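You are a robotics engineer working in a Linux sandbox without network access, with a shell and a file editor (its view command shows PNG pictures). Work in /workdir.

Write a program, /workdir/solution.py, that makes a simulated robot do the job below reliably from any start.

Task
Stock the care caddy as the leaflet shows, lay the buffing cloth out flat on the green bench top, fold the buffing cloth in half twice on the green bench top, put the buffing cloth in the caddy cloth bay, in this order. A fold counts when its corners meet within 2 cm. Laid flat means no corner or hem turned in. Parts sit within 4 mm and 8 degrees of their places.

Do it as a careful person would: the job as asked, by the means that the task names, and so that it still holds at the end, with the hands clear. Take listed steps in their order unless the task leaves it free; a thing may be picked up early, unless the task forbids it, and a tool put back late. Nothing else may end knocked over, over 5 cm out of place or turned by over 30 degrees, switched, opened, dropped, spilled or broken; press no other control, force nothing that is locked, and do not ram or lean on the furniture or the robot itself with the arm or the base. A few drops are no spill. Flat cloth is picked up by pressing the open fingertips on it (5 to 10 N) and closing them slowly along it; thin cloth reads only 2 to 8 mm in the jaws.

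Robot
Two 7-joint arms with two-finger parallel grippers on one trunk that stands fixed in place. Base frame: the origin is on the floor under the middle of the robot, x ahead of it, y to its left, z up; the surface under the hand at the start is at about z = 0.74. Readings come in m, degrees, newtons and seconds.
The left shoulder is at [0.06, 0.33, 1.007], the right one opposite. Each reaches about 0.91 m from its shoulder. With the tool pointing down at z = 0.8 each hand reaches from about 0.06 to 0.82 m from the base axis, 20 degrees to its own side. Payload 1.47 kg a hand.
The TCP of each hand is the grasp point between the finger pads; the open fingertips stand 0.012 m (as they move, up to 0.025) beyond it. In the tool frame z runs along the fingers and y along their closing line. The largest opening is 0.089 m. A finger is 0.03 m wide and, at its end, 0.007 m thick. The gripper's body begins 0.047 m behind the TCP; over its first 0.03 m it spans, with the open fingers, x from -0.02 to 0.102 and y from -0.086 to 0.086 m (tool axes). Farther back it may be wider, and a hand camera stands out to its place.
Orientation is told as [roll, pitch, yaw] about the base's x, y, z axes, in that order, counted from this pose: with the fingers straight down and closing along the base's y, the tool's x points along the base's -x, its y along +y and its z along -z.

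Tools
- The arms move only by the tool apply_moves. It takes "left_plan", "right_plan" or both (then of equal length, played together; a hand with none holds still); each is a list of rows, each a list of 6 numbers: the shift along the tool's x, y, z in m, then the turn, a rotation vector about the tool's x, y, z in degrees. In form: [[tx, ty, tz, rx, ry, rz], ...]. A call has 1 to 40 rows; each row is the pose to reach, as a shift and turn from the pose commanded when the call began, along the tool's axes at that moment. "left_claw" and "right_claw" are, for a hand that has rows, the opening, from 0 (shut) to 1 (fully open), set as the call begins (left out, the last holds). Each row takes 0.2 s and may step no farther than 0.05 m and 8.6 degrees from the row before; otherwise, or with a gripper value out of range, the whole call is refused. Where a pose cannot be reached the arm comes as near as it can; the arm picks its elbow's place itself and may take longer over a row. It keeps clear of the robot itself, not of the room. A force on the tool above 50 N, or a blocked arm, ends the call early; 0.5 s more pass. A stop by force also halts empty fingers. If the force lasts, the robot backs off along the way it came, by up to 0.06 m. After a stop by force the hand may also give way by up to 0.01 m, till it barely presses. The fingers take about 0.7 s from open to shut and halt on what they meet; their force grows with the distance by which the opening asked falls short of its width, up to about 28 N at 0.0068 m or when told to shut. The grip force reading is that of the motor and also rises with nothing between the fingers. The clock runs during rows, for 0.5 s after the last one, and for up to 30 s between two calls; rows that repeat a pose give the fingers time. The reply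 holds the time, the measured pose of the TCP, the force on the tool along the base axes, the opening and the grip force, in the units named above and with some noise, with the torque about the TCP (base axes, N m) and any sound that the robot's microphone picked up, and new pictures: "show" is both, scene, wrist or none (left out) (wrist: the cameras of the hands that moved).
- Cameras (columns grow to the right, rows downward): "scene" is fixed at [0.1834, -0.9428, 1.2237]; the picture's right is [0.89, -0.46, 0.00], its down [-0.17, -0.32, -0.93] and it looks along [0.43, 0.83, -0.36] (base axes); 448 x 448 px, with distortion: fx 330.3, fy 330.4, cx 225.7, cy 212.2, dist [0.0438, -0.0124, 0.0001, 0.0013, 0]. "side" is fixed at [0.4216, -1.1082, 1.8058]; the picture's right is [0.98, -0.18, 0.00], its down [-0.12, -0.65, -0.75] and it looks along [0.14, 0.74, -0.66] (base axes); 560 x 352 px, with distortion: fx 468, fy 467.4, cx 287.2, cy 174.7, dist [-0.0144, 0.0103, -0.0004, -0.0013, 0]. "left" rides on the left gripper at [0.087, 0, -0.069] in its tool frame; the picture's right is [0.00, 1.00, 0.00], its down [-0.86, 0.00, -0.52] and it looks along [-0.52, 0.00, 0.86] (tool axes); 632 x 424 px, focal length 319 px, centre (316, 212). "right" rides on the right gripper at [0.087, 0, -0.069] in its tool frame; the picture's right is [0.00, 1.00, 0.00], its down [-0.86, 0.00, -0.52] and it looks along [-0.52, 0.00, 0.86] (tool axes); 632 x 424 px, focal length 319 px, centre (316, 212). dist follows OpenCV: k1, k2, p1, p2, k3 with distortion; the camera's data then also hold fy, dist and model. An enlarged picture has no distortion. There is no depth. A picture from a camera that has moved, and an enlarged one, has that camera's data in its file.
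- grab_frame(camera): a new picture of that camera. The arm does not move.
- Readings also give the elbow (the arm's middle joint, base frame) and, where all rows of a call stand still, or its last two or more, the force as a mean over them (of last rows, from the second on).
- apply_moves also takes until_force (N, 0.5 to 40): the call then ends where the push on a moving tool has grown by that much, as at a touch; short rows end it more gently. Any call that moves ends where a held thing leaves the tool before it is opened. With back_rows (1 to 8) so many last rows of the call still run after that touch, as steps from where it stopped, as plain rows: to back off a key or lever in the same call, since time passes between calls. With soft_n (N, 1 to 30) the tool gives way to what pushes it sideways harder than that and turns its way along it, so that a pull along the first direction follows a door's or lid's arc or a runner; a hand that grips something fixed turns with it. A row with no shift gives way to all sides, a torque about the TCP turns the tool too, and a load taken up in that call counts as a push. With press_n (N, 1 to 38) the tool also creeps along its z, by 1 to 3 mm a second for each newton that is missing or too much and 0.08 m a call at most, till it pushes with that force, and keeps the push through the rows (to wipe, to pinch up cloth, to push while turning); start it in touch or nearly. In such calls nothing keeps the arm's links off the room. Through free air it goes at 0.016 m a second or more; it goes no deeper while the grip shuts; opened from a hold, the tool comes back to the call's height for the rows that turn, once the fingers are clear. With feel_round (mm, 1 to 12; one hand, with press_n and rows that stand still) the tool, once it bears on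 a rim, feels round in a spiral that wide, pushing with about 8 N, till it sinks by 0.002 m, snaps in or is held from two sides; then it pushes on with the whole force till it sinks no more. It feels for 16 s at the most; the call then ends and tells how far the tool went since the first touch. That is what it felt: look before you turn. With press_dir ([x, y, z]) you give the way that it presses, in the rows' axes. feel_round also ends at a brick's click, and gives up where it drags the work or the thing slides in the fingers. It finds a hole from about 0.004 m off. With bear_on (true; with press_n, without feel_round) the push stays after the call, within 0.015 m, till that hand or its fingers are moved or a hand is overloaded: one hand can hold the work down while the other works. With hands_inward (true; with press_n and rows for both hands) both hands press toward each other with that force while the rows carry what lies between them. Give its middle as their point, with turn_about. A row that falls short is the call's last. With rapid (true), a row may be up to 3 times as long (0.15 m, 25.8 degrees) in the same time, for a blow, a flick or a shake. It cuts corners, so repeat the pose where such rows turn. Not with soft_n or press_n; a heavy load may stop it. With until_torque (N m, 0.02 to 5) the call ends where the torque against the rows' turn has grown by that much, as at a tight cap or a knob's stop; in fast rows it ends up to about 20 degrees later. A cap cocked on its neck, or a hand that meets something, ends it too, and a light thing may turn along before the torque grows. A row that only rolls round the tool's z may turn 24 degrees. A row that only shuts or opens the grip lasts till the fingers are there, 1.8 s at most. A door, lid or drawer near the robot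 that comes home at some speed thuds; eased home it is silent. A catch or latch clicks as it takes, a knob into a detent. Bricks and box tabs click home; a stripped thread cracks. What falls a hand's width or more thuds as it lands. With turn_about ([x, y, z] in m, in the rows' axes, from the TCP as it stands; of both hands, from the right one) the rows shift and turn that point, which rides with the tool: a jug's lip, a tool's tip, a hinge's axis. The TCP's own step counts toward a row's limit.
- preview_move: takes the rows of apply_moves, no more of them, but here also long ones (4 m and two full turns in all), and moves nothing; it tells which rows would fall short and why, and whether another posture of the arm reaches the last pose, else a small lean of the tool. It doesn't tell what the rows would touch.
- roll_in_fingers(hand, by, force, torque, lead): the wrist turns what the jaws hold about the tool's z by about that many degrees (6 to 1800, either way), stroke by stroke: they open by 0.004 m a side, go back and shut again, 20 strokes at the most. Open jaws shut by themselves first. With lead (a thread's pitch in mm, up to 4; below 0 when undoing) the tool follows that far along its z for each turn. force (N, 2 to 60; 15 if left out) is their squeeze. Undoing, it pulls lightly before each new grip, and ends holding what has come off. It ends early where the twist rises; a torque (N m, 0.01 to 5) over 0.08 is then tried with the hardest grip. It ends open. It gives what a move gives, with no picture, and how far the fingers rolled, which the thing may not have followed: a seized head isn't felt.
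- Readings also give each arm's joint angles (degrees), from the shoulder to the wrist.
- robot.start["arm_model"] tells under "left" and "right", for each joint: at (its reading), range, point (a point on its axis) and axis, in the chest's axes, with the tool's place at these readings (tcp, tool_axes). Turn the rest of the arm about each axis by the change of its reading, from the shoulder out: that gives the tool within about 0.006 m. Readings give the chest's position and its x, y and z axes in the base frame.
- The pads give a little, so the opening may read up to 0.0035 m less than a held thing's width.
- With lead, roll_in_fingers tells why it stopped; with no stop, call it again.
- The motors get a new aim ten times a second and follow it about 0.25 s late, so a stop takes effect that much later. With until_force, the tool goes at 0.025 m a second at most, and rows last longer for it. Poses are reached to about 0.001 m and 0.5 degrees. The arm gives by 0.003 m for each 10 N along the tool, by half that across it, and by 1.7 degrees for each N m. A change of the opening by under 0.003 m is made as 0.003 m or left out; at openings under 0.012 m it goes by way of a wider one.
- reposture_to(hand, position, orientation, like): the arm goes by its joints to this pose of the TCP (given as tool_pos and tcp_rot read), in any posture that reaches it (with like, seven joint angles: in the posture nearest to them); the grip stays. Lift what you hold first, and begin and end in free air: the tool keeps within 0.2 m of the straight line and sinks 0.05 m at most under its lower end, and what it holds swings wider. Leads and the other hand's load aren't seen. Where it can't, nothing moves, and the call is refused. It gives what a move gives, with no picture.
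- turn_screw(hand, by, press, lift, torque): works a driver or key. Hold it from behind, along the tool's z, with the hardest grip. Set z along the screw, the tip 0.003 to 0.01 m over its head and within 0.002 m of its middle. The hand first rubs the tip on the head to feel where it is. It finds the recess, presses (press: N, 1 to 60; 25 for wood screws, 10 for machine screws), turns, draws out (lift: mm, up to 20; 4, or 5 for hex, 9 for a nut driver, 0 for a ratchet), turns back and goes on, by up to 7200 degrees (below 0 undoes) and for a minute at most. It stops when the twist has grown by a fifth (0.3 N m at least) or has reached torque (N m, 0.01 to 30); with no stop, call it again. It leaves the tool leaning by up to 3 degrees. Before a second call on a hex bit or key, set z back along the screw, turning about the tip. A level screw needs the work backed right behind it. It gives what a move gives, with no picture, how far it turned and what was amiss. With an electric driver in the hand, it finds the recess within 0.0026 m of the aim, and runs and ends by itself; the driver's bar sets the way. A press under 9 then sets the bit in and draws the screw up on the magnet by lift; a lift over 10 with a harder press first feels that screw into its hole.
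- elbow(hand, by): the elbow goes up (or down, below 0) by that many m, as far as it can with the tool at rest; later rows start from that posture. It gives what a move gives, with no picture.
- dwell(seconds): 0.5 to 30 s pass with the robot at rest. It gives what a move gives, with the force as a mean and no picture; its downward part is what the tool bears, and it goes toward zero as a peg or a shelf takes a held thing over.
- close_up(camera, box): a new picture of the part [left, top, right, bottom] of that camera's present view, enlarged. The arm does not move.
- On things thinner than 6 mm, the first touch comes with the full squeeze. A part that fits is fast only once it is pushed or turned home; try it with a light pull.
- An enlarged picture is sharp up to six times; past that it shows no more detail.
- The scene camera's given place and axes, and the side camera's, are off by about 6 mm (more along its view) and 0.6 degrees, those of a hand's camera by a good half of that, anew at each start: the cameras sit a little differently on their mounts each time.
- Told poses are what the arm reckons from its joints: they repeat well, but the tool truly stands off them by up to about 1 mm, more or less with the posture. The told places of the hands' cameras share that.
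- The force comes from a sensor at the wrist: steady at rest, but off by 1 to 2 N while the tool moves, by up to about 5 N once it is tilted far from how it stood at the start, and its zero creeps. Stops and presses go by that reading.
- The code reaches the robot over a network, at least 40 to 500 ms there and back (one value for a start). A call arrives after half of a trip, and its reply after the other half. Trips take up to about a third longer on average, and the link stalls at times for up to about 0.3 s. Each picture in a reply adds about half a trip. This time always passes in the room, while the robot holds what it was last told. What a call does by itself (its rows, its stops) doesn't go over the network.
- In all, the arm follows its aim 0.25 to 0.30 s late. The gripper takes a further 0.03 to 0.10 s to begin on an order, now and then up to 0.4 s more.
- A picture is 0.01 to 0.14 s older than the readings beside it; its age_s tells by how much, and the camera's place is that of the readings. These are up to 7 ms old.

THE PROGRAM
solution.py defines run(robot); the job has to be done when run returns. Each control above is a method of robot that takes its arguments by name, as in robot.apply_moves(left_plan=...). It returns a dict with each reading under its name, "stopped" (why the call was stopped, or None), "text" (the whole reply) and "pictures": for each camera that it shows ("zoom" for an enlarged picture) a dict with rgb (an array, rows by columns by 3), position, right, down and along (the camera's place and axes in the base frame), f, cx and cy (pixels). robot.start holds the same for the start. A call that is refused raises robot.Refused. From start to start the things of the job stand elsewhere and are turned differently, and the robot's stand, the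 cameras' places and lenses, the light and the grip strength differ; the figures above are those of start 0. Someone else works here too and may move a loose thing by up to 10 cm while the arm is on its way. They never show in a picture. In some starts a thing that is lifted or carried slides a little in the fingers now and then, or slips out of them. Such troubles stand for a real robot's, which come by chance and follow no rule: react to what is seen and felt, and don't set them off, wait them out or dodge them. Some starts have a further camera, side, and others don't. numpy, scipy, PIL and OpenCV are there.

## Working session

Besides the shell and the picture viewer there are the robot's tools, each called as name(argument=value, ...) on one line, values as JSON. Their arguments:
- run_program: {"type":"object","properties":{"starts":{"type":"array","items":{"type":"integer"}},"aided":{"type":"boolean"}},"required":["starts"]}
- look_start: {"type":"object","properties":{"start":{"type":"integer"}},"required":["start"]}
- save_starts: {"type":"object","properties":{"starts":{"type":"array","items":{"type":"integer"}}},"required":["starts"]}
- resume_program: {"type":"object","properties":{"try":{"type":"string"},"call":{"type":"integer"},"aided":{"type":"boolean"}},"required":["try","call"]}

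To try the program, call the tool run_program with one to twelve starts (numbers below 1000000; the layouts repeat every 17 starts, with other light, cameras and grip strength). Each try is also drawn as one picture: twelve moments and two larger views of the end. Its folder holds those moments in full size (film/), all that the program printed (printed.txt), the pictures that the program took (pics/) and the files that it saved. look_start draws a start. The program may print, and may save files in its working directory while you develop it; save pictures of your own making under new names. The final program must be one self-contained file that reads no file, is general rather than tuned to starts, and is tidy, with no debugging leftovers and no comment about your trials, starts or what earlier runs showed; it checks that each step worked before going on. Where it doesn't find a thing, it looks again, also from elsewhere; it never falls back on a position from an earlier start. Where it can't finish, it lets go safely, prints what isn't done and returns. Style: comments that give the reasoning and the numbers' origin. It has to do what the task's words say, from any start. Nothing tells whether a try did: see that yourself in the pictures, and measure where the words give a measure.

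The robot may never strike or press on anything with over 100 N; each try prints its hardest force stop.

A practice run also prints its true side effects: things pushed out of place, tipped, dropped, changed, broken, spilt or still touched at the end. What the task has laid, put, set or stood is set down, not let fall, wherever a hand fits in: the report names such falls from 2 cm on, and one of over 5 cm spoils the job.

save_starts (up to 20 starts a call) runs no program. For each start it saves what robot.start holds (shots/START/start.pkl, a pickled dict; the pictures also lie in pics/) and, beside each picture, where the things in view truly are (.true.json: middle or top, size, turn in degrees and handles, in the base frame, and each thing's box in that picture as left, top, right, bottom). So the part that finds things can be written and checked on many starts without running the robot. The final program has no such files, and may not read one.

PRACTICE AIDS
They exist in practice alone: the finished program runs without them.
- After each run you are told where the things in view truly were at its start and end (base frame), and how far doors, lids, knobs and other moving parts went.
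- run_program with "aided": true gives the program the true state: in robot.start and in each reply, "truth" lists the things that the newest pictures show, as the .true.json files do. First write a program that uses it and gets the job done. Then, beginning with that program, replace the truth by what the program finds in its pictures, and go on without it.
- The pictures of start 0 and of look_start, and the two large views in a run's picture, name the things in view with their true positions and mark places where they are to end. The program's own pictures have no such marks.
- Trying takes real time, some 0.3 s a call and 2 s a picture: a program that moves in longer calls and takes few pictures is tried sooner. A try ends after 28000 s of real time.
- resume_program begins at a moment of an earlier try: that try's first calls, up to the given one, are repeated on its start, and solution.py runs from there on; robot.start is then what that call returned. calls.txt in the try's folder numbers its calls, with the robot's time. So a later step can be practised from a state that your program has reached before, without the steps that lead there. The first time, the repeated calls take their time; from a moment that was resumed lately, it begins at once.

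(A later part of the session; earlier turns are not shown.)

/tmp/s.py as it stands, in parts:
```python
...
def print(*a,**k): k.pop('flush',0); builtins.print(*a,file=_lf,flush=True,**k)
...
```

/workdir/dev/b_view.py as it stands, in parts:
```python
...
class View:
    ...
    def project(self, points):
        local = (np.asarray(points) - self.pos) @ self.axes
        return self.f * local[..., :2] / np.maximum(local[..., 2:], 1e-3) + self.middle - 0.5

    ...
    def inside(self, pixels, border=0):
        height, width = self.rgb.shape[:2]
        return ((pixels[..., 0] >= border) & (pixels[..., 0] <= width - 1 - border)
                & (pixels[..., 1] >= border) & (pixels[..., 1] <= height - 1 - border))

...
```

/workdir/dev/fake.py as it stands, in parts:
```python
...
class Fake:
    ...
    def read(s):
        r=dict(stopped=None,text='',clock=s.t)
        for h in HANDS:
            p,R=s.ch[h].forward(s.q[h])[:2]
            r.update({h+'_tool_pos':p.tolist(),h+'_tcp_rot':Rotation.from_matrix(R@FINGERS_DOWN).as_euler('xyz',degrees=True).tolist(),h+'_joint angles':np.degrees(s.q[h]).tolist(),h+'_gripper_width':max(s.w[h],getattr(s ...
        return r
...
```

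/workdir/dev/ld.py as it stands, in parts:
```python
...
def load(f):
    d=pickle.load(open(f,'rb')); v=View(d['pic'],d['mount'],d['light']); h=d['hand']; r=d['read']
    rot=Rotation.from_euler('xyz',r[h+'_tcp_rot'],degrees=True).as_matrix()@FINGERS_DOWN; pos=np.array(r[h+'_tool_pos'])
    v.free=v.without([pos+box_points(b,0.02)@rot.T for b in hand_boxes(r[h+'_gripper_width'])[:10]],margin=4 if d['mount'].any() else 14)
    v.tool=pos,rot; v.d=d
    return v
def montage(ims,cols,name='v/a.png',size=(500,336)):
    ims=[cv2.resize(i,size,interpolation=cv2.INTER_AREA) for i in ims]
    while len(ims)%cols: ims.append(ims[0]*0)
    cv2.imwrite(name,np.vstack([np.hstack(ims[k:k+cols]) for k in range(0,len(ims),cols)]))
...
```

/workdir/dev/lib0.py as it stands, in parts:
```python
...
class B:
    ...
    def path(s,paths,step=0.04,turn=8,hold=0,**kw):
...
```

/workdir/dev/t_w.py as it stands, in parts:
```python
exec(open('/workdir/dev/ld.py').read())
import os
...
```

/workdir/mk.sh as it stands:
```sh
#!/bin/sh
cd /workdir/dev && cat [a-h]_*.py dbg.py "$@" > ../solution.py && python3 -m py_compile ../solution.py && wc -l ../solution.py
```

```bash
cd /workdir && cat dev/r1.py dev/quiet.py dev/dbg.py | cut -c1-260; grep -h -m1 "LOOK" runs/139_*/log.txt | cut -c1-30; for f in runs/139_*/log.txt; do grep -m1 LOOK $f | cut -c1-16; done
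```

```text
def _tr(s,g):
    t=s.rig.truth.get(g.part.name)
    if not t: return ''
    f,a=g.part_at(*s.rig.pose('right')); return (np.array(t['centre'])-f-a[:,2]*g.part.shape.height/2)@s.rig.pose('right')[1]*1e3,t['tilt']
def _d0(s,L):
    g=L['grasp']; print(f"#{s.rig.n} {g.part.key} up={g.part.upright()} yaw{g.yaw} p{g.pitch} low",(L['pose'][0]-g.part.pose[0])@L['rot']*1e3,round(L['agreed'],2),L['stopped'] or '')
def _d(s,L):
    g=L['grasp']; print(f"     held w={s.rig.opening('right')} dy={s.debug_dy*1e3:.1f}",L['values']*[1e3,57.3],'match %.2f still %.2f'%(L['match'],L['still']),'true',*_tr(s,g))
def _d2(s,L):
    g=L['grasp']; f=g.part_at(*s.rig.pose('right'))[0]; print('     in:',L['miss'][:2]*1e3,(f-L['seat'])*1e3,'confirmed',s.bench.confirmed,'t',s.rig.now['clock'])
Bench.debug_seat=lambda s,*a:print("     seat",*a); Stocker.debug=_d; Stocker.debug2=_d2; Stocker.debug0=_d0
def run(robot):
    b=Bench(robot)
    try:
        b.look_round(); print('cad',b.caddy.pose*[1e3,1e3,57.3],round(b.caddy.misfit,2),[p.key for p in b.parts if p.pose is None])
        Stocker(b).stock()
    except Exception: print(traceback.format_exc()[-600:])
    print('rt',round(time.time()-b.rig.t0),b.rig.now['clock'],[p.key for p in b.parts if not p.seated])
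# all prints go to a file, not to the reply
import builtins
_lf=open('log.txt','w')
def print(*a,**k): k.pop('flush',0); builtins.print(*a,file=_lf,flush=True,**k)


# ======================= DEBUG =======================
import time,pickle,traceback
np.set_printoptions(precision=1,suppress=True,linewidth=170)
_Rig=Rig
class Rig(_Rig):
    def __init__(s,robot):
        super().__init__(robot); s.truth={}; s.t0=time.time(); s.n=0; s.note(robot.start); s.tag=''; s.log=[]
    def note(s,r):
        for t in r.get('truth') or []: s.truth[t['name']]=t
    def call(s,name,**a):
        if name=='reposture_to' and np.abs(np.radians(a['like'])-s.joints()[a['hand']]).max()>1: print('   WIDE',s.n+1,a['hand'],np.degrees(s.joints()[a['hand']]).round(),np.round(a['like']),a['position'])
        try: r=super().call(name,**a)
        except s.robot.Refused as e: print('   REFUSED',name,e,a.get('hand'),a.get('like'),np.degrees(s.joints()[a.get('hand','left')])); raise
        s.note(r); s.n+=1
        if 'other arm' in r['text']: print('   ARMS',round(s.room(s.joints(),[]),3),[np.degrees(q).round().tolist() for q in s.joints().values()])
        for l in r['text'].split('\n'):
            if not l.startswith(('left_','right_','clock','chest','stops so far','taken','left joints allow','right joints allow')) and 'times; it has' not in l and 'as much as was asked' not in l and l.strip(): s.log.append(f'{s.n} {l}'); QUIET and any(q in l
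        return r
    def say(s,tag,h):
        r=s.now
        print(f"#{s.n} {tag} t={r['clock']} rt={time.time()-s.t0:.0f} {h[0]} p={r[h+'_tool_pos']} F={r[h+'_wrist_force']} w={r[h+'_gripper_width']} g={r[h+'_finger_force']} sw={np.degrees(Chain.swivel(s.chain[h].forward(s.joints()[h])[2])):.0f}",flush=True)
    def cloth(s):
        t=s.truth['buffing cloth']; print('  cloth',t['own_corners'],t['lies_open'],t['top_z']); return np.array(t['own_corners'])
    def play(s,paths,**k):
        try: return super().play(paths,**k)
        except Failed:
            J=s.joints(); rows=s.rows({h:s.pose(h) for h in paths},paths,0.04,10.)
            for ps in zip(*rows.values()):
                J2=dict(J,**{h:s.chain[h].solve(J[h],*p) for h,p in zip(rows,ps)}); bad=any(q is None for q in J2.values())
                if bad or s.slack(J2,rows)<0 or s.room(J2,rows)<0.008:
                    print('   WHY',list(rows),[(p[0]*1000).round() for p in ps],[np.degrees(q).round() for q in J.values()],None if bad else (round(s.slack(J2,rows),2),round(s.room(J2,rows),3))); break
                J=J2
            raise
QUIET=['head pan','hardest press']
_hand_view=hand_view
def hand_view(rig,hand,reply=None):
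    reply=reply or rig.call('grab_frame',camera=hand)
    v=_hand_view(rig,hand,reply); v.n=rig.n
    import sys
    pickle.dump(dict(pic=reply['pictures'].get('zoom') or reply['pictures'][hand],hand=hand,mount=rig.mount[hand],light=v.light,read={k:x for k,x in rig.now.items() if k not in('pictures','text')},truth=dict(rig.truth),who=sys._getframe(1).f_code.co_name),open
    return v
#119 t=219 LOOK folds=None ope
#140 t=274 LOOK folds=None ope
#157 t=235 LOOK folds=None ope
#107 t=154 LOOK folds=None ope
#119 t=171 LOOK folds=None ope
#107 t=153 LOOK folds=None ope
#129 t=188 LOOK folds=None ope
#164 t=311 LOOK folds=None ope
#197 t=362 LOOK folds=None ope
#148 t=257 LOOK folds=None ope
#126 t=218 LOOK folds=None ope
#185 t=343 LOOK folds=None ope
#119 t=219 LOOK 
#140 t=274 LOOK 
#157 t=235 LOOK 
#107 t=154 LOOK 
#119 t=171 LOOK 
#107 t=153 LOOK 
#129 t=188 LOOK 
#164 t=311 LOOK 
#197 t=362 LOOK 
#148 t=257 LOOK 
#126 t=218 LOOK 
#185 t=343 LOOK 
```

```bash
cd /workdir && ./mk.sh quiet.py r1.py
```

```text
3026 ../solution.py
```

run_program(starts=[147,148,152,153,154,155,156,157,158,159,160,161], aided=true)

```text
start 147: the program ran to its end; ended at 365 s after 181 calls; force stops 0; side effects: none; picture: runs/141_start147/film.png
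truly, at the start (base frame, m): guitar polish bottle middle [0.443, -0.049, 0.796], turned -155.0 degrees; lemon oil bottle middle [0.441, -0.231, 0.789], turned -49.0 degrees; fret paste tin middle [0.618, 0.106, 0.753], turned 8.0 degrees; string cleaner stick middle [0.498, -0.102, 0.78], turned 164.0 degrees; fret eraser middle [0.412, 0.017, 0.754], turned -49.0 degrees; dusting brush middle [0.511, 0.123, 0.79], turned -92.0 degrees; buffing cloth middle [0.629, 0.312, 0.758], its own corners [[0.574, 0.296, 0.741], [0.619, 0.217, 0.741], [0.667, 0.203, 0.744], [0.677, 0.419, 0.742]], 27% lying open; green bench top top [0.777, 0.135, 0.74], turned 90.0 degrees; caddy cloth bay top [0.632, -0.036, 0.746], turned 90.0 degrees; care caddy middle [0.632, -0.102, 0.757], turned -90.0 degrees
truly, at the end (base frame, m): guitar polish bottle middle [0.699, -0.23, 0.804], turned -156.0 degrees; lemon oil bottle middle [0.699, -0.161, 0.797], turned -80.0 degrees; fret paste tin middle [0.53, 0.195, 0.753], turned 100.0 degrees; string cleaner stick middle [0.498, -0.102, 0.78], turned 164.0 degrees; fret eraser middle [0.412, 0.017, 0.754], turned -49.0 degrees; dusting brush middle [0.511, 0.123, 0.79], turned -92.0 degrees; buffing cloth middle [0.629, 0.312, 0.758], its own corners [[0.574, 0.296, 0.741], [0.619, 0.217, 0.741], [0.667, 0.203, 0.744], [0.677, 0.419, 0.742]], 27% lying open; green bench top top [0.777, 0.135, 0.74], turned 90.0 degrees; caddy cloth bay top [0.632, -0.036, 0.746], turned 90.0 degrees; preamp valve middle [0.731, -0.56, 0.786], turned -90.0 degrees; care caddy middle [0.632, -0.102, 0.757], turned -90.0 degrees

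start 148: the program ran to its end; ended at 256 s after 133 calls; force stops 0; side effects: none; picture: runs/141_start148/film.png
truly, at the start (base frame, m): guitar polish bottle middle [0.301, -0.18, 0.796], turned 37.0 degrees; lemon oil bottle middle [0.37, -0.057, 0.789], turned 36.0 degrees; fret paste tin middle [0.308, 0.042, 0.753], turned 35.0 degrees; string cleaner stick middle [0.31, -0.047, 0.78], turned 146.0 degrees; fret eraser middle [0.356, 0.217, 0.754], turned -167.0 degrees; dusting brush middle [0.421, 0.234, 0.79], turned -113.0 degrees; buffing cloth middle [0.554, 0.369, 0.765], its own corners [[0.507, 0.347, 0.741], [0.6, 0.295, 0.741], [0.508, 0.337, 0.797], [0.563, 0.488, 0.741]], 19% lying open; green bench top top [0.677, 0.235, 0.74], turned 90.0 degrees; caddy cloth bay top [0.532, 0.064, 0.746], turned 90.0 degrees; care caddy middle [0.532, -0.002, 0.757], turned -90.0 degrees; care kit leaflet middle [0.813, 0.094, 0.873], turned -70.0 degrees
truly, at the end (base frame, m): guitar polish bottle middle [0.599, -0.13, 0.804], turned 37.0 degrees; lemon oil bottle middle [0.599, -0.062, 0.797], turned 56.0 degrees; fret paste tin middle [0.533, -0.129, 0.775], turned 135.0 degrees; string cleaner stick middle [0.535, -0.062, 0.788], turned 146.0 degrees; fret eraser middle [0.466, -0.128, 0.774], turned -90.0 degrees; dusting brush middle [0.472, -0.06, 0.798], turned -84.0 degrees; buffing cloth middle [0.554, 0.369, 0.765], its own corners [[0.507, 0.347, 0.741], [0.6, 0.295, 0.741], [0.508, 0.337, 0.797], [0.563, 0.488, 0.741]], 19% lying open; green bench top top [0.677, 0.235, 0.74], turned 90.0 degrees; caddy cloth bay top [0.532, 0.064, 0.746], turned 90.0 degrees; care caddy middle [0.532, -0.002, 0.757],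 turned -90.0 degrees; care kit leaflet middle [0.813, 0.094, 0.873], turned -70.0 degrees; preamp valve middle [0.631, -0.46, 0.786], turned -90.0 degrees

start 152: the program ran to its end; ended at 172 s after 111 calls; force stops 0; side effects: none; picture: runs/141_start152/film.png
truly, at the start (base frame, m): guitar polish bottle middle [0.512, -0.39, 0.796], turned 53.0 degrees; lemon oil bottle middle [0.607, 0.042, 0.789], turned -81.0 degrees; fret paste tin middle [0.48, -0.098, 0.753], turned 61.0 degrees; string cleaner stick middle [0.548, -0.098, 0.78], turned -133.0 degrees; fret eraser middle [0.514, -0.233, 0.754], turned -36.0 degrees; dusting brush middle [0.524, 0.08, 0.79], turned -102.0 degrees; buffing cloth middle [0.684, 0.25, 0.758], its own corners [[0.646, 0.248, 0.741], [0.682, 0.154, 0.741], [0.631, 0.237, 0.741], [0.78, 0.337, 0.741]], 25% lying open; green bench top top [0.827, 0.035, 0.74], turned 90.0 degrees; caddy cloth bay top [0.682, -0.136, 0.746], turned 90.0 degrees; care caddy middle [0.682, -0.202, 0.757], turned -90.0 degrees
truly, at the end (base frame, m): guitar polish bottle middle [0.748, -0.33, 0.804], turned 54.0 degrees; lemon oil bottle middle [0.748, -0.262, 0.797], turned -20.0 degrees; fret paste tin middle [0.682, -0.329, 0.775], turned 161.0 degrees; string cleaner stick middle [0.686, -0.263, 0.788], turned -133.0 degrees; fret eraser middle [0.617, -0.328, 0.774], turned -90.0 degrees; dusting brush middle [0.621, -0.26, 0.798], turned -142.0 degrees; buffing cloth middle [0.684, 0.25, 0.758], its own corners [[0.646, 0.248, 0.741], [0.682, 0.154, 0.741], [0.631, 0.237, 0.741], [0.78, 0.337, 0.741]], 25% lying open; green bench top top [0.827, 0.035, 0.74], turned 90.0 degrees; caddy cloth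 bay top [0.682, -0.136, 0.746], turned 90.0 degrees; care caddy middle [0.682, -0.202, 0.757], turned -90.0 degrees; preamp valve middle [0.781, -0.66, 0.786], turned -90.0 degrees

start 153: the program ran to its end; ended at 209 s after 139 calls; force stops 0; side effects: none; picture: runs/141_start153/film.png
truly, at the start (base frame, m): guitar polish bottle middle [0.393, -0.368, 0.796], turned -91.0 degrees; lemon oil bottle middle [0.301, -0.284, 0.789], turned 161.0 degrees; fret paste tin middle [0.343, -0.108, 0.753], turned 46.0 degrees; string cleaner stick middle [0.376, -0.268, 0.78], turned 46.0 degrees; fret eraser middle [0.445, 0.059, 0.754], turned -123.0 degrees; dusting brush middle [0.466, -0.008, 0.79], turned -83.0 degrees; buffing cloth middle [0.529, 0.203, 0.759], its own corners [[0.486, 0.209, 0.741], [0.553, 0.142, 0.741], [0.571, 0.15, 0.801], [0.548, 0.329, 0.742]], 25% lying open; green bench top top [0.677, 0.035, 0.74], turned 90.0 degrees; caddy cloth bay top [0.532, -0.136, 0.746], turned 90.0 degrees; care caddy middle [0.532, -0.202, 0.757], turned -90.0 degrees
truly, at the end (base frame, m): guitar polish bottle middle [0.599, -0.33, 0.804], turned -92.0 degrees; lemon oil bottle middle [0.598, -0.262, 0.797], turned 161.0 degrees; fret paste tin middle [0.532, -0.33, 0.775], turned 172.0 degrees; string cleaner stick middle [0.535, -0.262, 0.788], turned 45.0 degrees; fret eraser middle [0.465, -0.327, 0.774], turned -90.0 degrees; dusting brush middle [0.472, -0.259, 0.798], turned -43.0 degrees; buffing cloth middle [0.529, 0.203, 0.759], its own corners [[0.486, 0.209, 0.741], [0.553, 0.142, 0.741], [0.571, 0.15, 0.801], [0.548, 0.329, 0.742]], 25% lying open; green bench top top [0.677, 0.035, 0.74], turned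 90.0 degrees; caddy cloth bay top [0.532, -0.136, 0.746], turned 90.0 degrees; care caddy middle [0.532, -0.202, 0.757], turned -90.0 degrees; care kit leaflet middle [0.859, -0.095, 0.873], turned -76.0 degrees; preamp valve middle [0.631, -0.66, 0.786], turned -90.0 degrees

start 154: the program ran to its end; ended at 176 s after 117 calls; force stops 0; side effects: none; picture: runs/141_start154/film.png
truly, at the start (base frame, m): guitar polish bottle middle [0.472, -0.277, 0.796], turned -102.0 degrees; lemon oil bottle middle [0.44, -0.167, 0.789], turned 165.0 degrees; fret paste tin middle [0.452, 0.079, 0.753], turned -10.0 degrees; string cleaner stick middle [0.455, -0.377, 0.78], turned -75.0 degrees; fret eraser middle [0.649, 0.032, 0.754], turned 3.0 degrees; dusting brush middle [0.504, -0.018, 0.79], turned -80.0 degrees; buffing cloth middle [0.573, 0.195, 0.76], its own corners [[0.522, 0.193, 0.741], [0.558, 0.101, 0.741], [0.502, 0.182, 0.759], [0.661, 0.281, 0.741]], 21% lying open; green bench top top [0.777, 0.035, 0.74], turned 90.0 degrees; caddy cloth bay top [0.632, -0.136, 0.746], turned 90.0 degrees; care caddy middle [0.632, -0.202, 0.757], turned -90.0 degrees
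truly, at the end (base frame, m): guitar polish bottle middle [0.699, -0.33, 0.804], turned -101.0 degrees; lemon oil bottle middle [0.699, -0.261, 0.797], turned 175.0 degrees; fret paste tin middle [0.632, -0.328, 0.775], turned 149.0 degrees; string cleaner stick middle [0.635, -0.262, 0.788], turned -155.0 degrees; fret eraser middle [0.566, -0.327, 0.774], turned 90.0 degrees; dusting brush middle [0.571, -0.259, 0.798], turned -120.0 degrees; buffing cloth middle [0.573, 0.195, 0.76], its own corners [[0.522, 0.193, 0.741], [0.558, 0.101, 0.741], [0.502, 0.182, 0.759], [0.661, 0.281, 0.741]], 21% lying open; green bench top top [0.777, 0.035, 0.74], turned 90.0 degrees; caddy cloth bay top [0.632, -0.136, 0.746], turned 90.0 degrees; care caddy middle [0.632, -0.202, 0.757], turned -90.0 degrees; preamp valve middle [0.731, -0.66, 0.786], turned -90.0 degrees

start 155: the program ran to its end; ended at 190 s after 130 calls; force stops 0; side effects: none; picture: runs/141_start155/film.png
truly, at the start (base frame, m): guitar polish bottle middle [0.354, -0.129, 0.796], turned 0.0 degrees; lemon oil bottle middle [0.486, 0.029, 0.789], turned -49.0 degrees; fret paste tin middle [0.429, -0.204, 0.753], turned -172.0 degrees; string cleaner stick middle [0.405, -0.314, 0.78], turned -56.0 degrees; fret eraser middle [0.359, 0.0, 0.754], turned -66.0 degrees; dusting brush middle [0.546, 0.051, 0.79], turned -124.0 degrees; buffing cloth middle [0.515, 0.221, 0.758], its own corners [[0.478, 0.229, 0.741], [0.504, 0.122, 0.741], [0.451, 0.195, 0.745], [0.596, 0.329, 0.741]], 23% lying open; green bench top top [0.727, 0.035, 0.74], turned 90.0 degrees; caddy cloth bay top [0.582, -0.136, 0.746], turned 90.0 degrees; care caddy middle [0.582, -0.202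, 0.757], turned -90.0 degrees
truly, at the end (base frame, m): guitar polish bottle middle [0.648, -0.33, 0.804], turned -2.0 degrees; lemon oil bottle middle [0.649, -0.261, 0.797], turned -42.0 degrees; fret paste tin middle [0.582, -0.329, 0.775], turned -96.0 degrees; string cleaner stick middle [0.586, -0.262, 0.788], turned -55.0 degrees; fret eraser middle [0.515, -0.328, 0.774], turned -90.0 degrees; dusting brush middle [0.521, -0.26, 0.798], turned -164.0 degrees; buffing cloth middle [0.515, 0.221, 0.758], its own corners [[0.478, 0.229, 0.741], [0.504, 0.122, 0.741], [0.451, 0.195, 0.745], [0.596, 0.329, 0.741]], 23% lying open; green bench top top [0.727, 0.035, 0.74], turned 90.0 degrees; caddy cloth bay top [0.582, -0.136, 0.746], turned 90.0 degrees; care caddy middle [0.582, -0.202, 0.757], turned -90.0 degrees; care kit leaflet middle [0.885, -0.033, 0.873], turned -100.0 degrees; preamp valve middle [0.681, -0.66, 0.786], turned -90.0 degrees

start 156: the program ran to its end; ended at 213 s after 116 calls; force stops 0; side effects: none; picture: runs/141_start156/film.png
truly, at the start (base frame, m): guitar polish bottle middle [0.301, -0.248, 0.796], turned -48.0 degrees; lemon oil bottle middle [0.368, -0.177, 0.789], turned 104.0 degrees; fret paste tin middle [0.392, 0.165, 0.753], turned 108.0 degrees; string cleaner stick middle [0.344, -0.328, 0.78], turned 72.0 degrees; fret eraser middle [0.383, -0.397, 0.754], turned -46.0 degrees; dusting brush middle [0.424, 0.021, 0.79], turned -87.0 degrees; buffing cloth middle [0.555, 0.188, 0.762], its own corners [[0.511, 0.191, 0.741], [0.57, 0.113, 0.741], [0.512, 0.174, 0.767], [0.63, 0.291, 0.741]], 23% lying open; green bench top top [0.677, 0.035, 0.74], turned 90.0 degrees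; caddy cloth bay top [0.532, -0.136, 0.746], turned 90.0 degrees; care caddy middle [0.532, -0.202, 0.757], turned -90.0 degrees
truly, at the end (base frame, m): guitar polish bottle middle [0.598, -0.329, 0.804], turned -48.0 degrees; lemon oil bottle middle [0.598, -0.261, 0.797], turned 117.0 degrees; fret paste tin middle [0.531, -0.329, 0.775], turned -92.0 degrees; string cleaner stick middle [0.535, -0.261, 0.788], turned -18.0 degrees; fret eraser middle [0.466, -0.329, 0.774], turned -90.0 degrees; dusting brush middle [0.471, -0.26, 0.798], turned -119.0 degrees; buffing cloth middle [0.555, 0.188, 0.762], its own corners [[0.511, 0.191, 0.741], [0.57, 0.113, 0.741], [0.512, 0.174, 0.767], [0.63, 0.291, 0.741]], 23% lying open; green bench top top [0.677, 0.035, 0.74], turned 90.0 degrees; caddy cloth bay top [0.532, -0.136, 0.746], turned 90.0 degrees; care caddy middle [0.532, -0.202, 0.757], turned -90.0 degrees; care kit leaflet middle [0.845, -0.097, 0.873], turned -107.0 degrees; preamp valve middle [0.631, -0.66, 0.786], turned -90.0 degrees

start 157: the program ran to its end; ended at 214 s after 123 calls; force stops 0; side effects: none; picture: runs/141_start157/film.png
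truly, at the start (base frame, m): guitar polish bottle middle [0.384, -0.277, 0.796], turned -124.0 degrees; lemon oil bottle middle [0.405, 0.113, 0.789], turned 51.0 degrees; fret paste tin middle [0.38, -0.13, 0.753], turned 21.0 degrees; string cleaner stick middle [0.313, -0.243, 0.78], turned 66.0 degrees; fret eraser middle [0.343, -0.404, 0.754], turned 131.0 degrees; dusting brush middle [0.406, 0.041, 0.79], turned -118.0 degrees; buffing cloth middle [0.571, 0.201, 0.761], its own corners [[0.522, 0.175, 0.741], [0.596, 0.086, 0.741], [0.515, 0.154, 0.75], [0.576, 0.353, 0.741]], 25% lying open; green bench top top [0.677, 0.035, 0.74], turned 90.0 degrees; caddy cloth bay top [0.532, -0.136, 0.746], turned 90.0 degrees; care caddy middle [0.532, -0.202, 0.757], turned -90.0 degrees
truly, at the end (base frame, m): guitar polish bottle middle [0.599, -0.329, 0.804], turned -124.0 degrees; lemon oil bottle middle [0.598, -0.262, 0.797], turned 61.0 degrees; fret paste tin middle [0.532, -0.329, 0.775], turned -8.0 degrees; string cleaner stick middle [0.536, -0.262, 0.788], turned 66.0 degrees; fret eraser middle [0.466, -0.327, 0.774], turned 91.0 degrees; dusting brush middle [0.472, -0.261, 0.798], turned -138.0 degrees; buffing cloth middle [0.571, 0.201, 0.761], its own corners [[0.522, 0.175, 0.741], [0.596, 0.086, 0.741], [0.515, 0.154, 0.75], [0.576, 0.353, 0.741]], 25% lying open; green bench top top [0.677, 0.035, 0.74], turned 90.0 degrees; caddy cloth bay top [0.532, -0.136, 0.746], turned 90.0 degrees; care caddy middle [0.532, -0.202, 0.757], turned -90.0 degrees; care kit leaflet middle [0.847, -0.055, 0.873], turned -70.0 degrees; preamp valve middle [0.631, -0.66, 0.786], turned -90.0 degrees

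start 158: the program ran to its end; ended at 163 s after 120 calls; force stops 0; side effects: none; picture: runs/141_start158/film.png
truly, at the start (base frame, m): guitar polish bottle middle [0.313, -0.271, 0.796], turned -43.0 degrees; lemon oil bottle middle [0.381, -0.307, 0.789], turned 110.0 degrees; fret paste tin middle [0.362, -0.105, 0.753], turned -145.0 degrees; string cleaner stick middle [0.324, -0.195, 0.78], turned -144.0 degrees; fret eraser middle [0.461, 0.058, 0.754], turned -138.0 degrees; dusting brush middle [0.373, -0.033, 0.79], turned -64.0 degrees; buffing cloth middle [0.484, 0.199, 0.76], its own corners [[0.437, 0.175, 0.741], [0.489, 0.11, 0.741], [0.421, 0.149, 0.763], [0.538, 0.288, 0.744]], 21% lying open; green bench top top [0.677, 0.085, 0.74], turned 90.0 degrees; caddy cloth bay top [0.532, -0.086, 0.746], turned 90.0 degrees; care caddy middle [0.532, -0.152, 0.757], turned -90.0 degrees; care kit leaflet middle [0.835, -0.106, 0.873], turned -90.0 degrees
truly, at the end (base frame, m): guitar polish bottle middle [0.598, -0.28, 0.804], turned -42.0 degrees; lemon oil bottle middle [0.598, -0.211, 0.797], turned 140.0 degrees; fret paste tin middle [0.531, -0.279, 0.775], turned -54.0 degrees; string cleaner stick middle [0.535, -0.212, 0.788], turned -144.0 degrees; fret eraser middle [0.465, -0.278, 0.774], turned -90.0 degrees; dusting brush middle [0.472, -0.209, 0.798], turned -24.0 degrees; buffing cloth middle [0.484, 0.199, 0.76], its own corners [[0.437, 0.175, 0.741], [0.489, 0.11, 0.741], [0.421, 0.149, 0.763], [0.538, 0.288, 0.744]], 21% lying open; green bench top top [0.677, 0.085, 0.74], turned 90.0 degrees; caddy cloth bay top [0.532, -0.086, 0.746], turned 90.0 degrees; care caddy middle [0.532,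 -0.152, 0.757], turned -90.0 degrees; care kit leaflet middle [0.835, -0.106, 0.873], turned -90.0 degrees

start 159: the program ran to its end; ended at 341 s after 181 calls; force stops 0; side effects: none; picture: runs/141_start159/film.png
truly, at the start (base frame, m): guitar polish bottle middle [0.486, -0.211, 0.796], turned 155.0 degrees; lemon oil bottle middle [0.388, -0.197, 0.789], turned -110.0 degrees; fret paste tin middle [0.47, 0.036, 0.753], turned -4.0 degrees; string cleaner stick middle [0.407, -0.281, 0.78], turned -27.0 degrees; fret eraser middle [0.487, -0.328, 0.754], turned -35.0 degrees; dusting brush middle [0.525, -0.002, 0.79], turned -73.0 degrees; buffing cloth middle [0.646, 0.211, 0.762], its own corners [[0.598, 0.225, 0.741], [0.647, 0.131, 0.741], [0.604, 0.218, 0.754], [0.716, 0.342, 0.741]], 21% lying open; green bench top top [0.777, 0.035, 0.74], turned 90.0 degrees; caddy cloth bay top [0.632, -0.136, 0.746], turned 90.0 degrees; care caddy middle [0.632, -0.202, 0.757], turned -90.0 degrees
truly, at the end (base frame, m): guitar polish bottle middle [0.699, -0.33, 0.804], turned 156.0 degrees; lemon oil bottle middle [0.698, -0.261, 0.797], turned -50.0 degrees; fret paste tin middle [0.6, 0.04, 0.753], turned -176.0 degrees; string cleaner stick middle [0.407, -0.281, 0.78], turned -27.0 degrees; fret eraser middle [0.487, -0.328, 0.754], turned -35.0 degrees; dusting brush middle [0.525, -0.002, 0.79], turned -73.0 degrees; buffing cloth middle [0.646, 0.211, 0.762], its own corners [[0.598, 0.225, 0.741], [0.647, 0.131, 0.741], [0.604, 0.218, 0.754], [0.716, 0.342, 0.741]], 21% lying open; green bench top top [0.777, 0.035, 0.74], turned 90.0 degrees; caddy cloth bay top [0.632, -0.136, 0.746], turned 90.0 degrees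; care caddy middle [0.632, -0.202, 0.757], turned -90.0 degrees

start 160: the program ran to its end; ended at 215 s after 117 calls; force stops 0; side effects: none; picture: runs/141_start160/film.png
truly, at the start (base frame, m): guitar polish bottle middle [0.365, -0.163, 0.796], turned -120.0 degrees; lemon oil bottle middle [0.333, -0.273, 0.789], turned 77.0 degrees; fret paste tin middle [0.32, 0.146, 0.753], turned -50.0 degrees; string cleaner stick middle [0.285, -0.28, 0.78], turned -107.0 degrees; fret eraser middle [0.343, -0.029, 0.754], turned 161.0 degrees; dusting brush middle [0.342, 0.026, 0.79], turned -79.0 degrees; buffing cloth middle [0.458, 0.246, 0.763], its own corners [[0.409, 0.25, 0.741], [0.428, 0.142, 0.741], [0.392, 0.236, 0.796], [0.547, 0.356, 0.741]], 23% lying open; green bench top top [0.678, 0.135, 0.74], turned 90.0 degrees; caddy cloth bay top [0.532, -0.036, 0.746], turned 90.0 degrees; care caddy middle [0.532, -0.102, 0.757], turned -90.0 degrees
truly, at the end (base frame, m): guitar polish bottle middle [0.599, -0.229, 0.804], turned -119.0 degrees; lemon oil bottle middle [0.598, -0.163, 0.797], turned 138.0 degrees; fret paste tin middle [0.532, -0.23, 0.775], turned 31.0 degrees; string cleaner stick middle [0.537, -0.162, 0.788], turned 173.0 degrees; fret eraser middle [0.466, -0.229, 0.774], turned 90.0 degrees; dusting brush middle [0.471, -0.161, 0.798], turned -78.0 degrees; buffing cloth middle [0.458, 0.246, 0.763], its own corners [[0.409, 0.25, 0.741], [0.428, 0.142, 0.741], [0.392, 0.236, 0.796], [0.547, 0.356, 0.741]], 23% lying open; green bench top top [0.678, 0.135, 0.74], turned 90.0 degrees; caddy cloth bay top [0.532, -0.036, 0.746], turned 90.0 degrees; care caddy middle [0.532, -0.102, 0.757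], turned -90.0 degrees; care kit leaflet middle [0.841, -0.05, 0.873], turned -89.0 degrees; preamp valve middle [0.631, -0.56, 0.786], turned -90.0 degrees

start 161: the program ran to its end; ended at 262 s after 162 calls; force stops 0; side effects: none; picture: runs/141_start161/film.png
truly, at the start (base frame, m): guitar polish bottle middle [0.425, -0.294, 0.796], turned 102.0 degrees; lemon oil bottle middle [0.397, -0.032, 0.789], turned 66.0 degrees; fret paste tin middle [0.39, -0.108, 0.753], turned -176.0 degrees; string cleaner stick middle [0.447, -0.206, 0.78], turned 14.0 degrees; fret eraser middle [0.354, -0.169, 0.754], turned 158.0 degrees; dusting brush middle [0.397, 0.1, 0.79], turned -61.0 degrees; buffing cloth middle [0.532, 0.272, 0.762], its own corners [[0.487, 0.279, 0.741], [0.52, 0.2, 0.741], [0.488, 0.265, 0.787], [0.623, 0.382, 0.742]], 22% lying open; green bench top top [0.727, 0.085, 0.74], turned 90.0 degrees; caddy cloth bay top [0.582, -0.086, 0.746], turned 90.0 degrees; care caddy middle [0.582, -0.152, 0.757], turned -90.0 degrees
truly, at the end (base frame, m): guitar polish bottle middle [0.649, -0.28, 0.804], turned 103.0 degrees; lemon oil bottle middle [0.647, -0.212, 0.797], turned 125.0 degrees; fret paste tin middle [0.581, -0.28, 0.775], turned -96.0 degrees; string cleaner stick middle [0.585, -0.212, 0.788], turned 15.0 degrees; fret eraser middle [0.515, -0.279, 0.774], turned 90.0 degrees; dusting brush middle [0.522, -0.21, 0.798], turned -32.0 degrees; buffing cloth middle [0.532, 0.272, 0.762], its own corners [[0.487, 0.279, 0.741], [0.52, 0.2, 0.741], [0.488, 0.265, 0.787], [0.623, 0.382, 0.742]], 22% lying open; green bench top top [0.727, 0.085, 0.74], turned 90.0 degrees; caddy cloth bay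 top [0.582, -0.086, 0.746], turned 90.0 degrees; care caddy middle [0.582, -0.152, 0.757], turned -90.0 degrees; care kit leaflet middle [0.813, -0.124, 0.873], turned -94.0 degrees; preamp valve middle [0.681, -0.61, 0.786], turned -90.0 degrees
```

```bash
cd /workdir; for f in runs/141_*/log.txt; do echo $f $(grep -h "^cad" $f) $(tail -1 $f); grep -h "With the\|Traceback\|Error\|shift\|drag\|BOXED\|no carry" $f | cut -c1-160; done
```

```text
runs/141_start147/log.txt cad [ 632.4 -103.1 359.8] 0.22 ['oil', 'strings'] rt 354 364.6 ['paste', 'strings', 'eraser', 'brush']
     seat shift paste 240 12 0.074 [513.8 215.  768.8]
With the fret paste tin: the fret paste tin is not to be seen.
With the fret paste tin: the fret paste tin is not to be seen.
With the fret paste tin: the fret paste tin is not to be seen.
With the fret paste tin: the fret paste tin is not to be seen.
With the fret paste tin: the fret paste tin is not to be seen.
Traceback (most recent call last):
runs/141_start148/log.txt cad [532.9 -1.5 -0.2] 0.08 ['polish'] rt 307 255.5 []
     seat shift polish 270 0 0.064 [ 360.  -181.5  816.1]
runs/141_start152/log.txt cad [ 682.6 -203.5 360.1] 0.08 [] rt 181 171.7 []
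runs/141_start153/log.txt cad [ 531.5 -201.5 -0.1] 0.04 [] rt 218 208.3 []
     seat no carry False
     seat no carry False
runs/141_start154/log.txt cad [ 630.7 -201.1 360.1] 0.2 ['oil'] rt 178 176.1 []
runs/141_start155/log.txt cad [ 580.9 -201.6 0.4] 0.05 [] rt 207 189.4 []
runs/141_start156/log.txt cad [ 531. -201.8 0.1] 0.09 ['polish'] rt 216 212.5 []
runs/141_start157/log.txt cad [ 531.1 -201.7 0.2] 0.07 ['eraser'] rt 211 213.2 []
runs/141_start158/log.txt cad [ 530.5 -150.8 0. ] 0.12 [] rt 191 162.7 []
runs/141_start159/log.txt cad [ 632.1 -202.3 -0. ] 0.07 [] rt 309 340.6 ['paste', 'strings', 'eraser', 'brush']
     seat no carry False
     seat no carry False
With the fret paste tin: the fret paste tin is not to be seen.
With the fret paste tin: the fret paste tin is not to be seen.
With the fret paste tin: the fret paste tin is not to be seen.
With the fret paste tin: the fret paste tin is not to be seen.
With the fret paste tin: the fret paste tin is not to be seen.
Traceback (most recent call last):
runs/141_start160/log.txt cad [ 532.6 -101.9 360.2] 0.1 [] rt 219 214.1 []
runs/141_start161/log.txt cad [ 581.6 -152. -0.1] 0.09 [] rt 279 261.5 []
     seat shift eraser 180 90 0.076 [ 410.  -112.4  764.6]
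```

```bash
cd /workdir && for s in 159 147; do sed -n '/paste/,$p' runs/141_start$s/log.txt | head -24 | cut -c1-200; done; cat > /tmp/t6.py <<'E'
exec(open('/workdir/dev/ld.py').read())
import os
ims=[]
for s,lo in ((159,36),(147,50)):
    k=0
    for f in sorted(glob.glob(f'runs/141_start{s}/p*r.pkl')):
        n=int(os.path.basename(f)[1:4])
        if n<lo or k>=12: continue
        v=load(f); t=v.d['truth']['fret paste tin']; u=v.project(np.array(t['centre']))
        print(s,n,v.d['who'],t['centre'],t['tilt'])
        if not v.inside(u): continue
        r=int(v.f*0.07/np.linalg.norm(v.pos-t['centre'])); im=cv2.getRectSubPix(v.rgb,(2*r,2*r),tuple(map(float,u)))[:,:,::-1]; im=cv2.resize(im,(300,300)); cv2.putText(im,f"{s} {n} {v.d['who']} {t['tilt']}",(3,15),0,0.5,(255,255,255),2); ims.append(im); k+=1
montage(ims,6,size=(300,300))
E
python3 /tmp/t6.py
```

```text
#49 paste up=True yaw280 p0 low [-0.1  0.1  0. ] 0.56 
   ! 52 stopped in row 5 (right hand): the held thing left the tool; the commanded pose is now the measured one
     seat no carry False
#63 paste up=True yaw280 p0 low [-0.4  0.3  0. ] 0.53 
   ! 66 stopped in row 6 (right hand): the held thing left the tool; the commanded pose is now the measured one
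     seat no carry False
With the fret paste tin: the fret paste tin is not to be seen.
With the fret paste tin: the fret paste tin is not to be seen.
With the fret paste tin: the fret paste tin is not to be seen.
With the fret paste tin: the fret paste tin is not to be seen.
With the fret paste tin: the fret paste tin is not to be seen.
Traceback (most recent call last):
  File "solution.py", line 3024, in run
    Stocker(b).stock()
    ~~~~~~~~~~~~~~~~^^
  File "solution.py", line 1509, in stock
    raise Failed(f"the {part.name} is not in its pocket")
<run_path>.Failed: the fret paste tin is not in its pocket

rt 309 340.6 ['paste', 'strings', 'eraser', 'brush']
#63 paste up=True yaw240 p0 low [6.4 0.4 0. ] 0.13 
     seat shift paste 240 12 0.074 [513.8 215.  768.8]
   ! 72 heard: thud
   ! 72 stopped in row 7 (right hand): the held thing left the tool; the commanded pose is now the measured one
With the fret paste tin: the fret paste tin is not to be seen.
With the fret paste tin: the fret paste tin is not to be seen.
With the fret paste tin: the fret paste tin is not to be seen.
With the fret paste tin: the fret paste tin is not to be seen.
With the fret paste tin: the fret paste tin is not to be seen.
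Traceback (most recent call last):
  File "solution.py", line 3024, in run
    Stocker(b).stock()
    ~~~~~~~~~~~~~~~~^^
  File "solution.py", line 1509, in stock
    raise Failed(f"the {part.name} is not in its pocket")
<run_path>.Failed: the fret paste tin is not in its pocket

rt 354 364.6 ['paste', 'strings', 'eraser', 'brush']
159 36 note_grasp [0.47, 0.036, 0.753] 0
159 39 insert [0.47, 0.036, 0.753] 0
159 44 check_seat [0.47, 0.036, 0.753] 0
159 46 pick [0.47, 0.036, 0.753] 0
159 49 pick [0.47, 0.036, 0.753] 0
159 51 note_grasp [0.47, 0.036, 0.753] 0
159 56 look_from [0.497, 0.043, 0.753] 0
159 58 look_from [0.497, 0.043, 0.753] 0
159 60 pick [0.497, 0.043, 0.753] 0
159 63 pick [0.497, 0.043, 0.753] 0
159 65 note_grasp [0.496, 0.043, 0.753] 0
159 72 look_from [0.6, 0.04, 0.753] 180
159 74 look_from [0.6, 0.04, 0.753] 180
159 77 look_from [0.6, 0.04, 0.753] 180
159 80 look_from [0.6, 0.04, 0.753] 180
159 82 look_from [0.6, 0.04, 0.753] 180
159 84 look_from [0.6, 0.04, 0.753] 180
159 86 look_from [0.6, 0.04, 0.753] 180
147 52 check_seat [0.618, 0.106, 0.753] 0
147 54 pick [0.618, 0.106, 0.753] 0
147 56 look_from [0.618, 0.106, 0.753] 0
147 58 look_from [0.618, 0.106, 0.753] 0
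147 60 pick [0.618, 0.106, 0.753] 0
147 63 pick [0.679, 0.119, 0.753] 0
147 67 pick [0.679, 0.119, 0.753] 0
147 76 look_from [0.53, 0.195, 0.753] 180
147 78 look_from [0.53, 0.195, 0.753] 180
147 80 look_from [0.53, 0.195, 0.753] 180
147 82 look_from [0.53, 0.195, 0.753] 180
147 84 look_from [0.53, 0.195, 0.753] 180
147 86 look_from [0.53, 0.195, 0.753] 180
147 88 look_from [0.53, 0.195, 0.753] 180
147 90 look_from [0.53, 0.195, 0.753] 180
```

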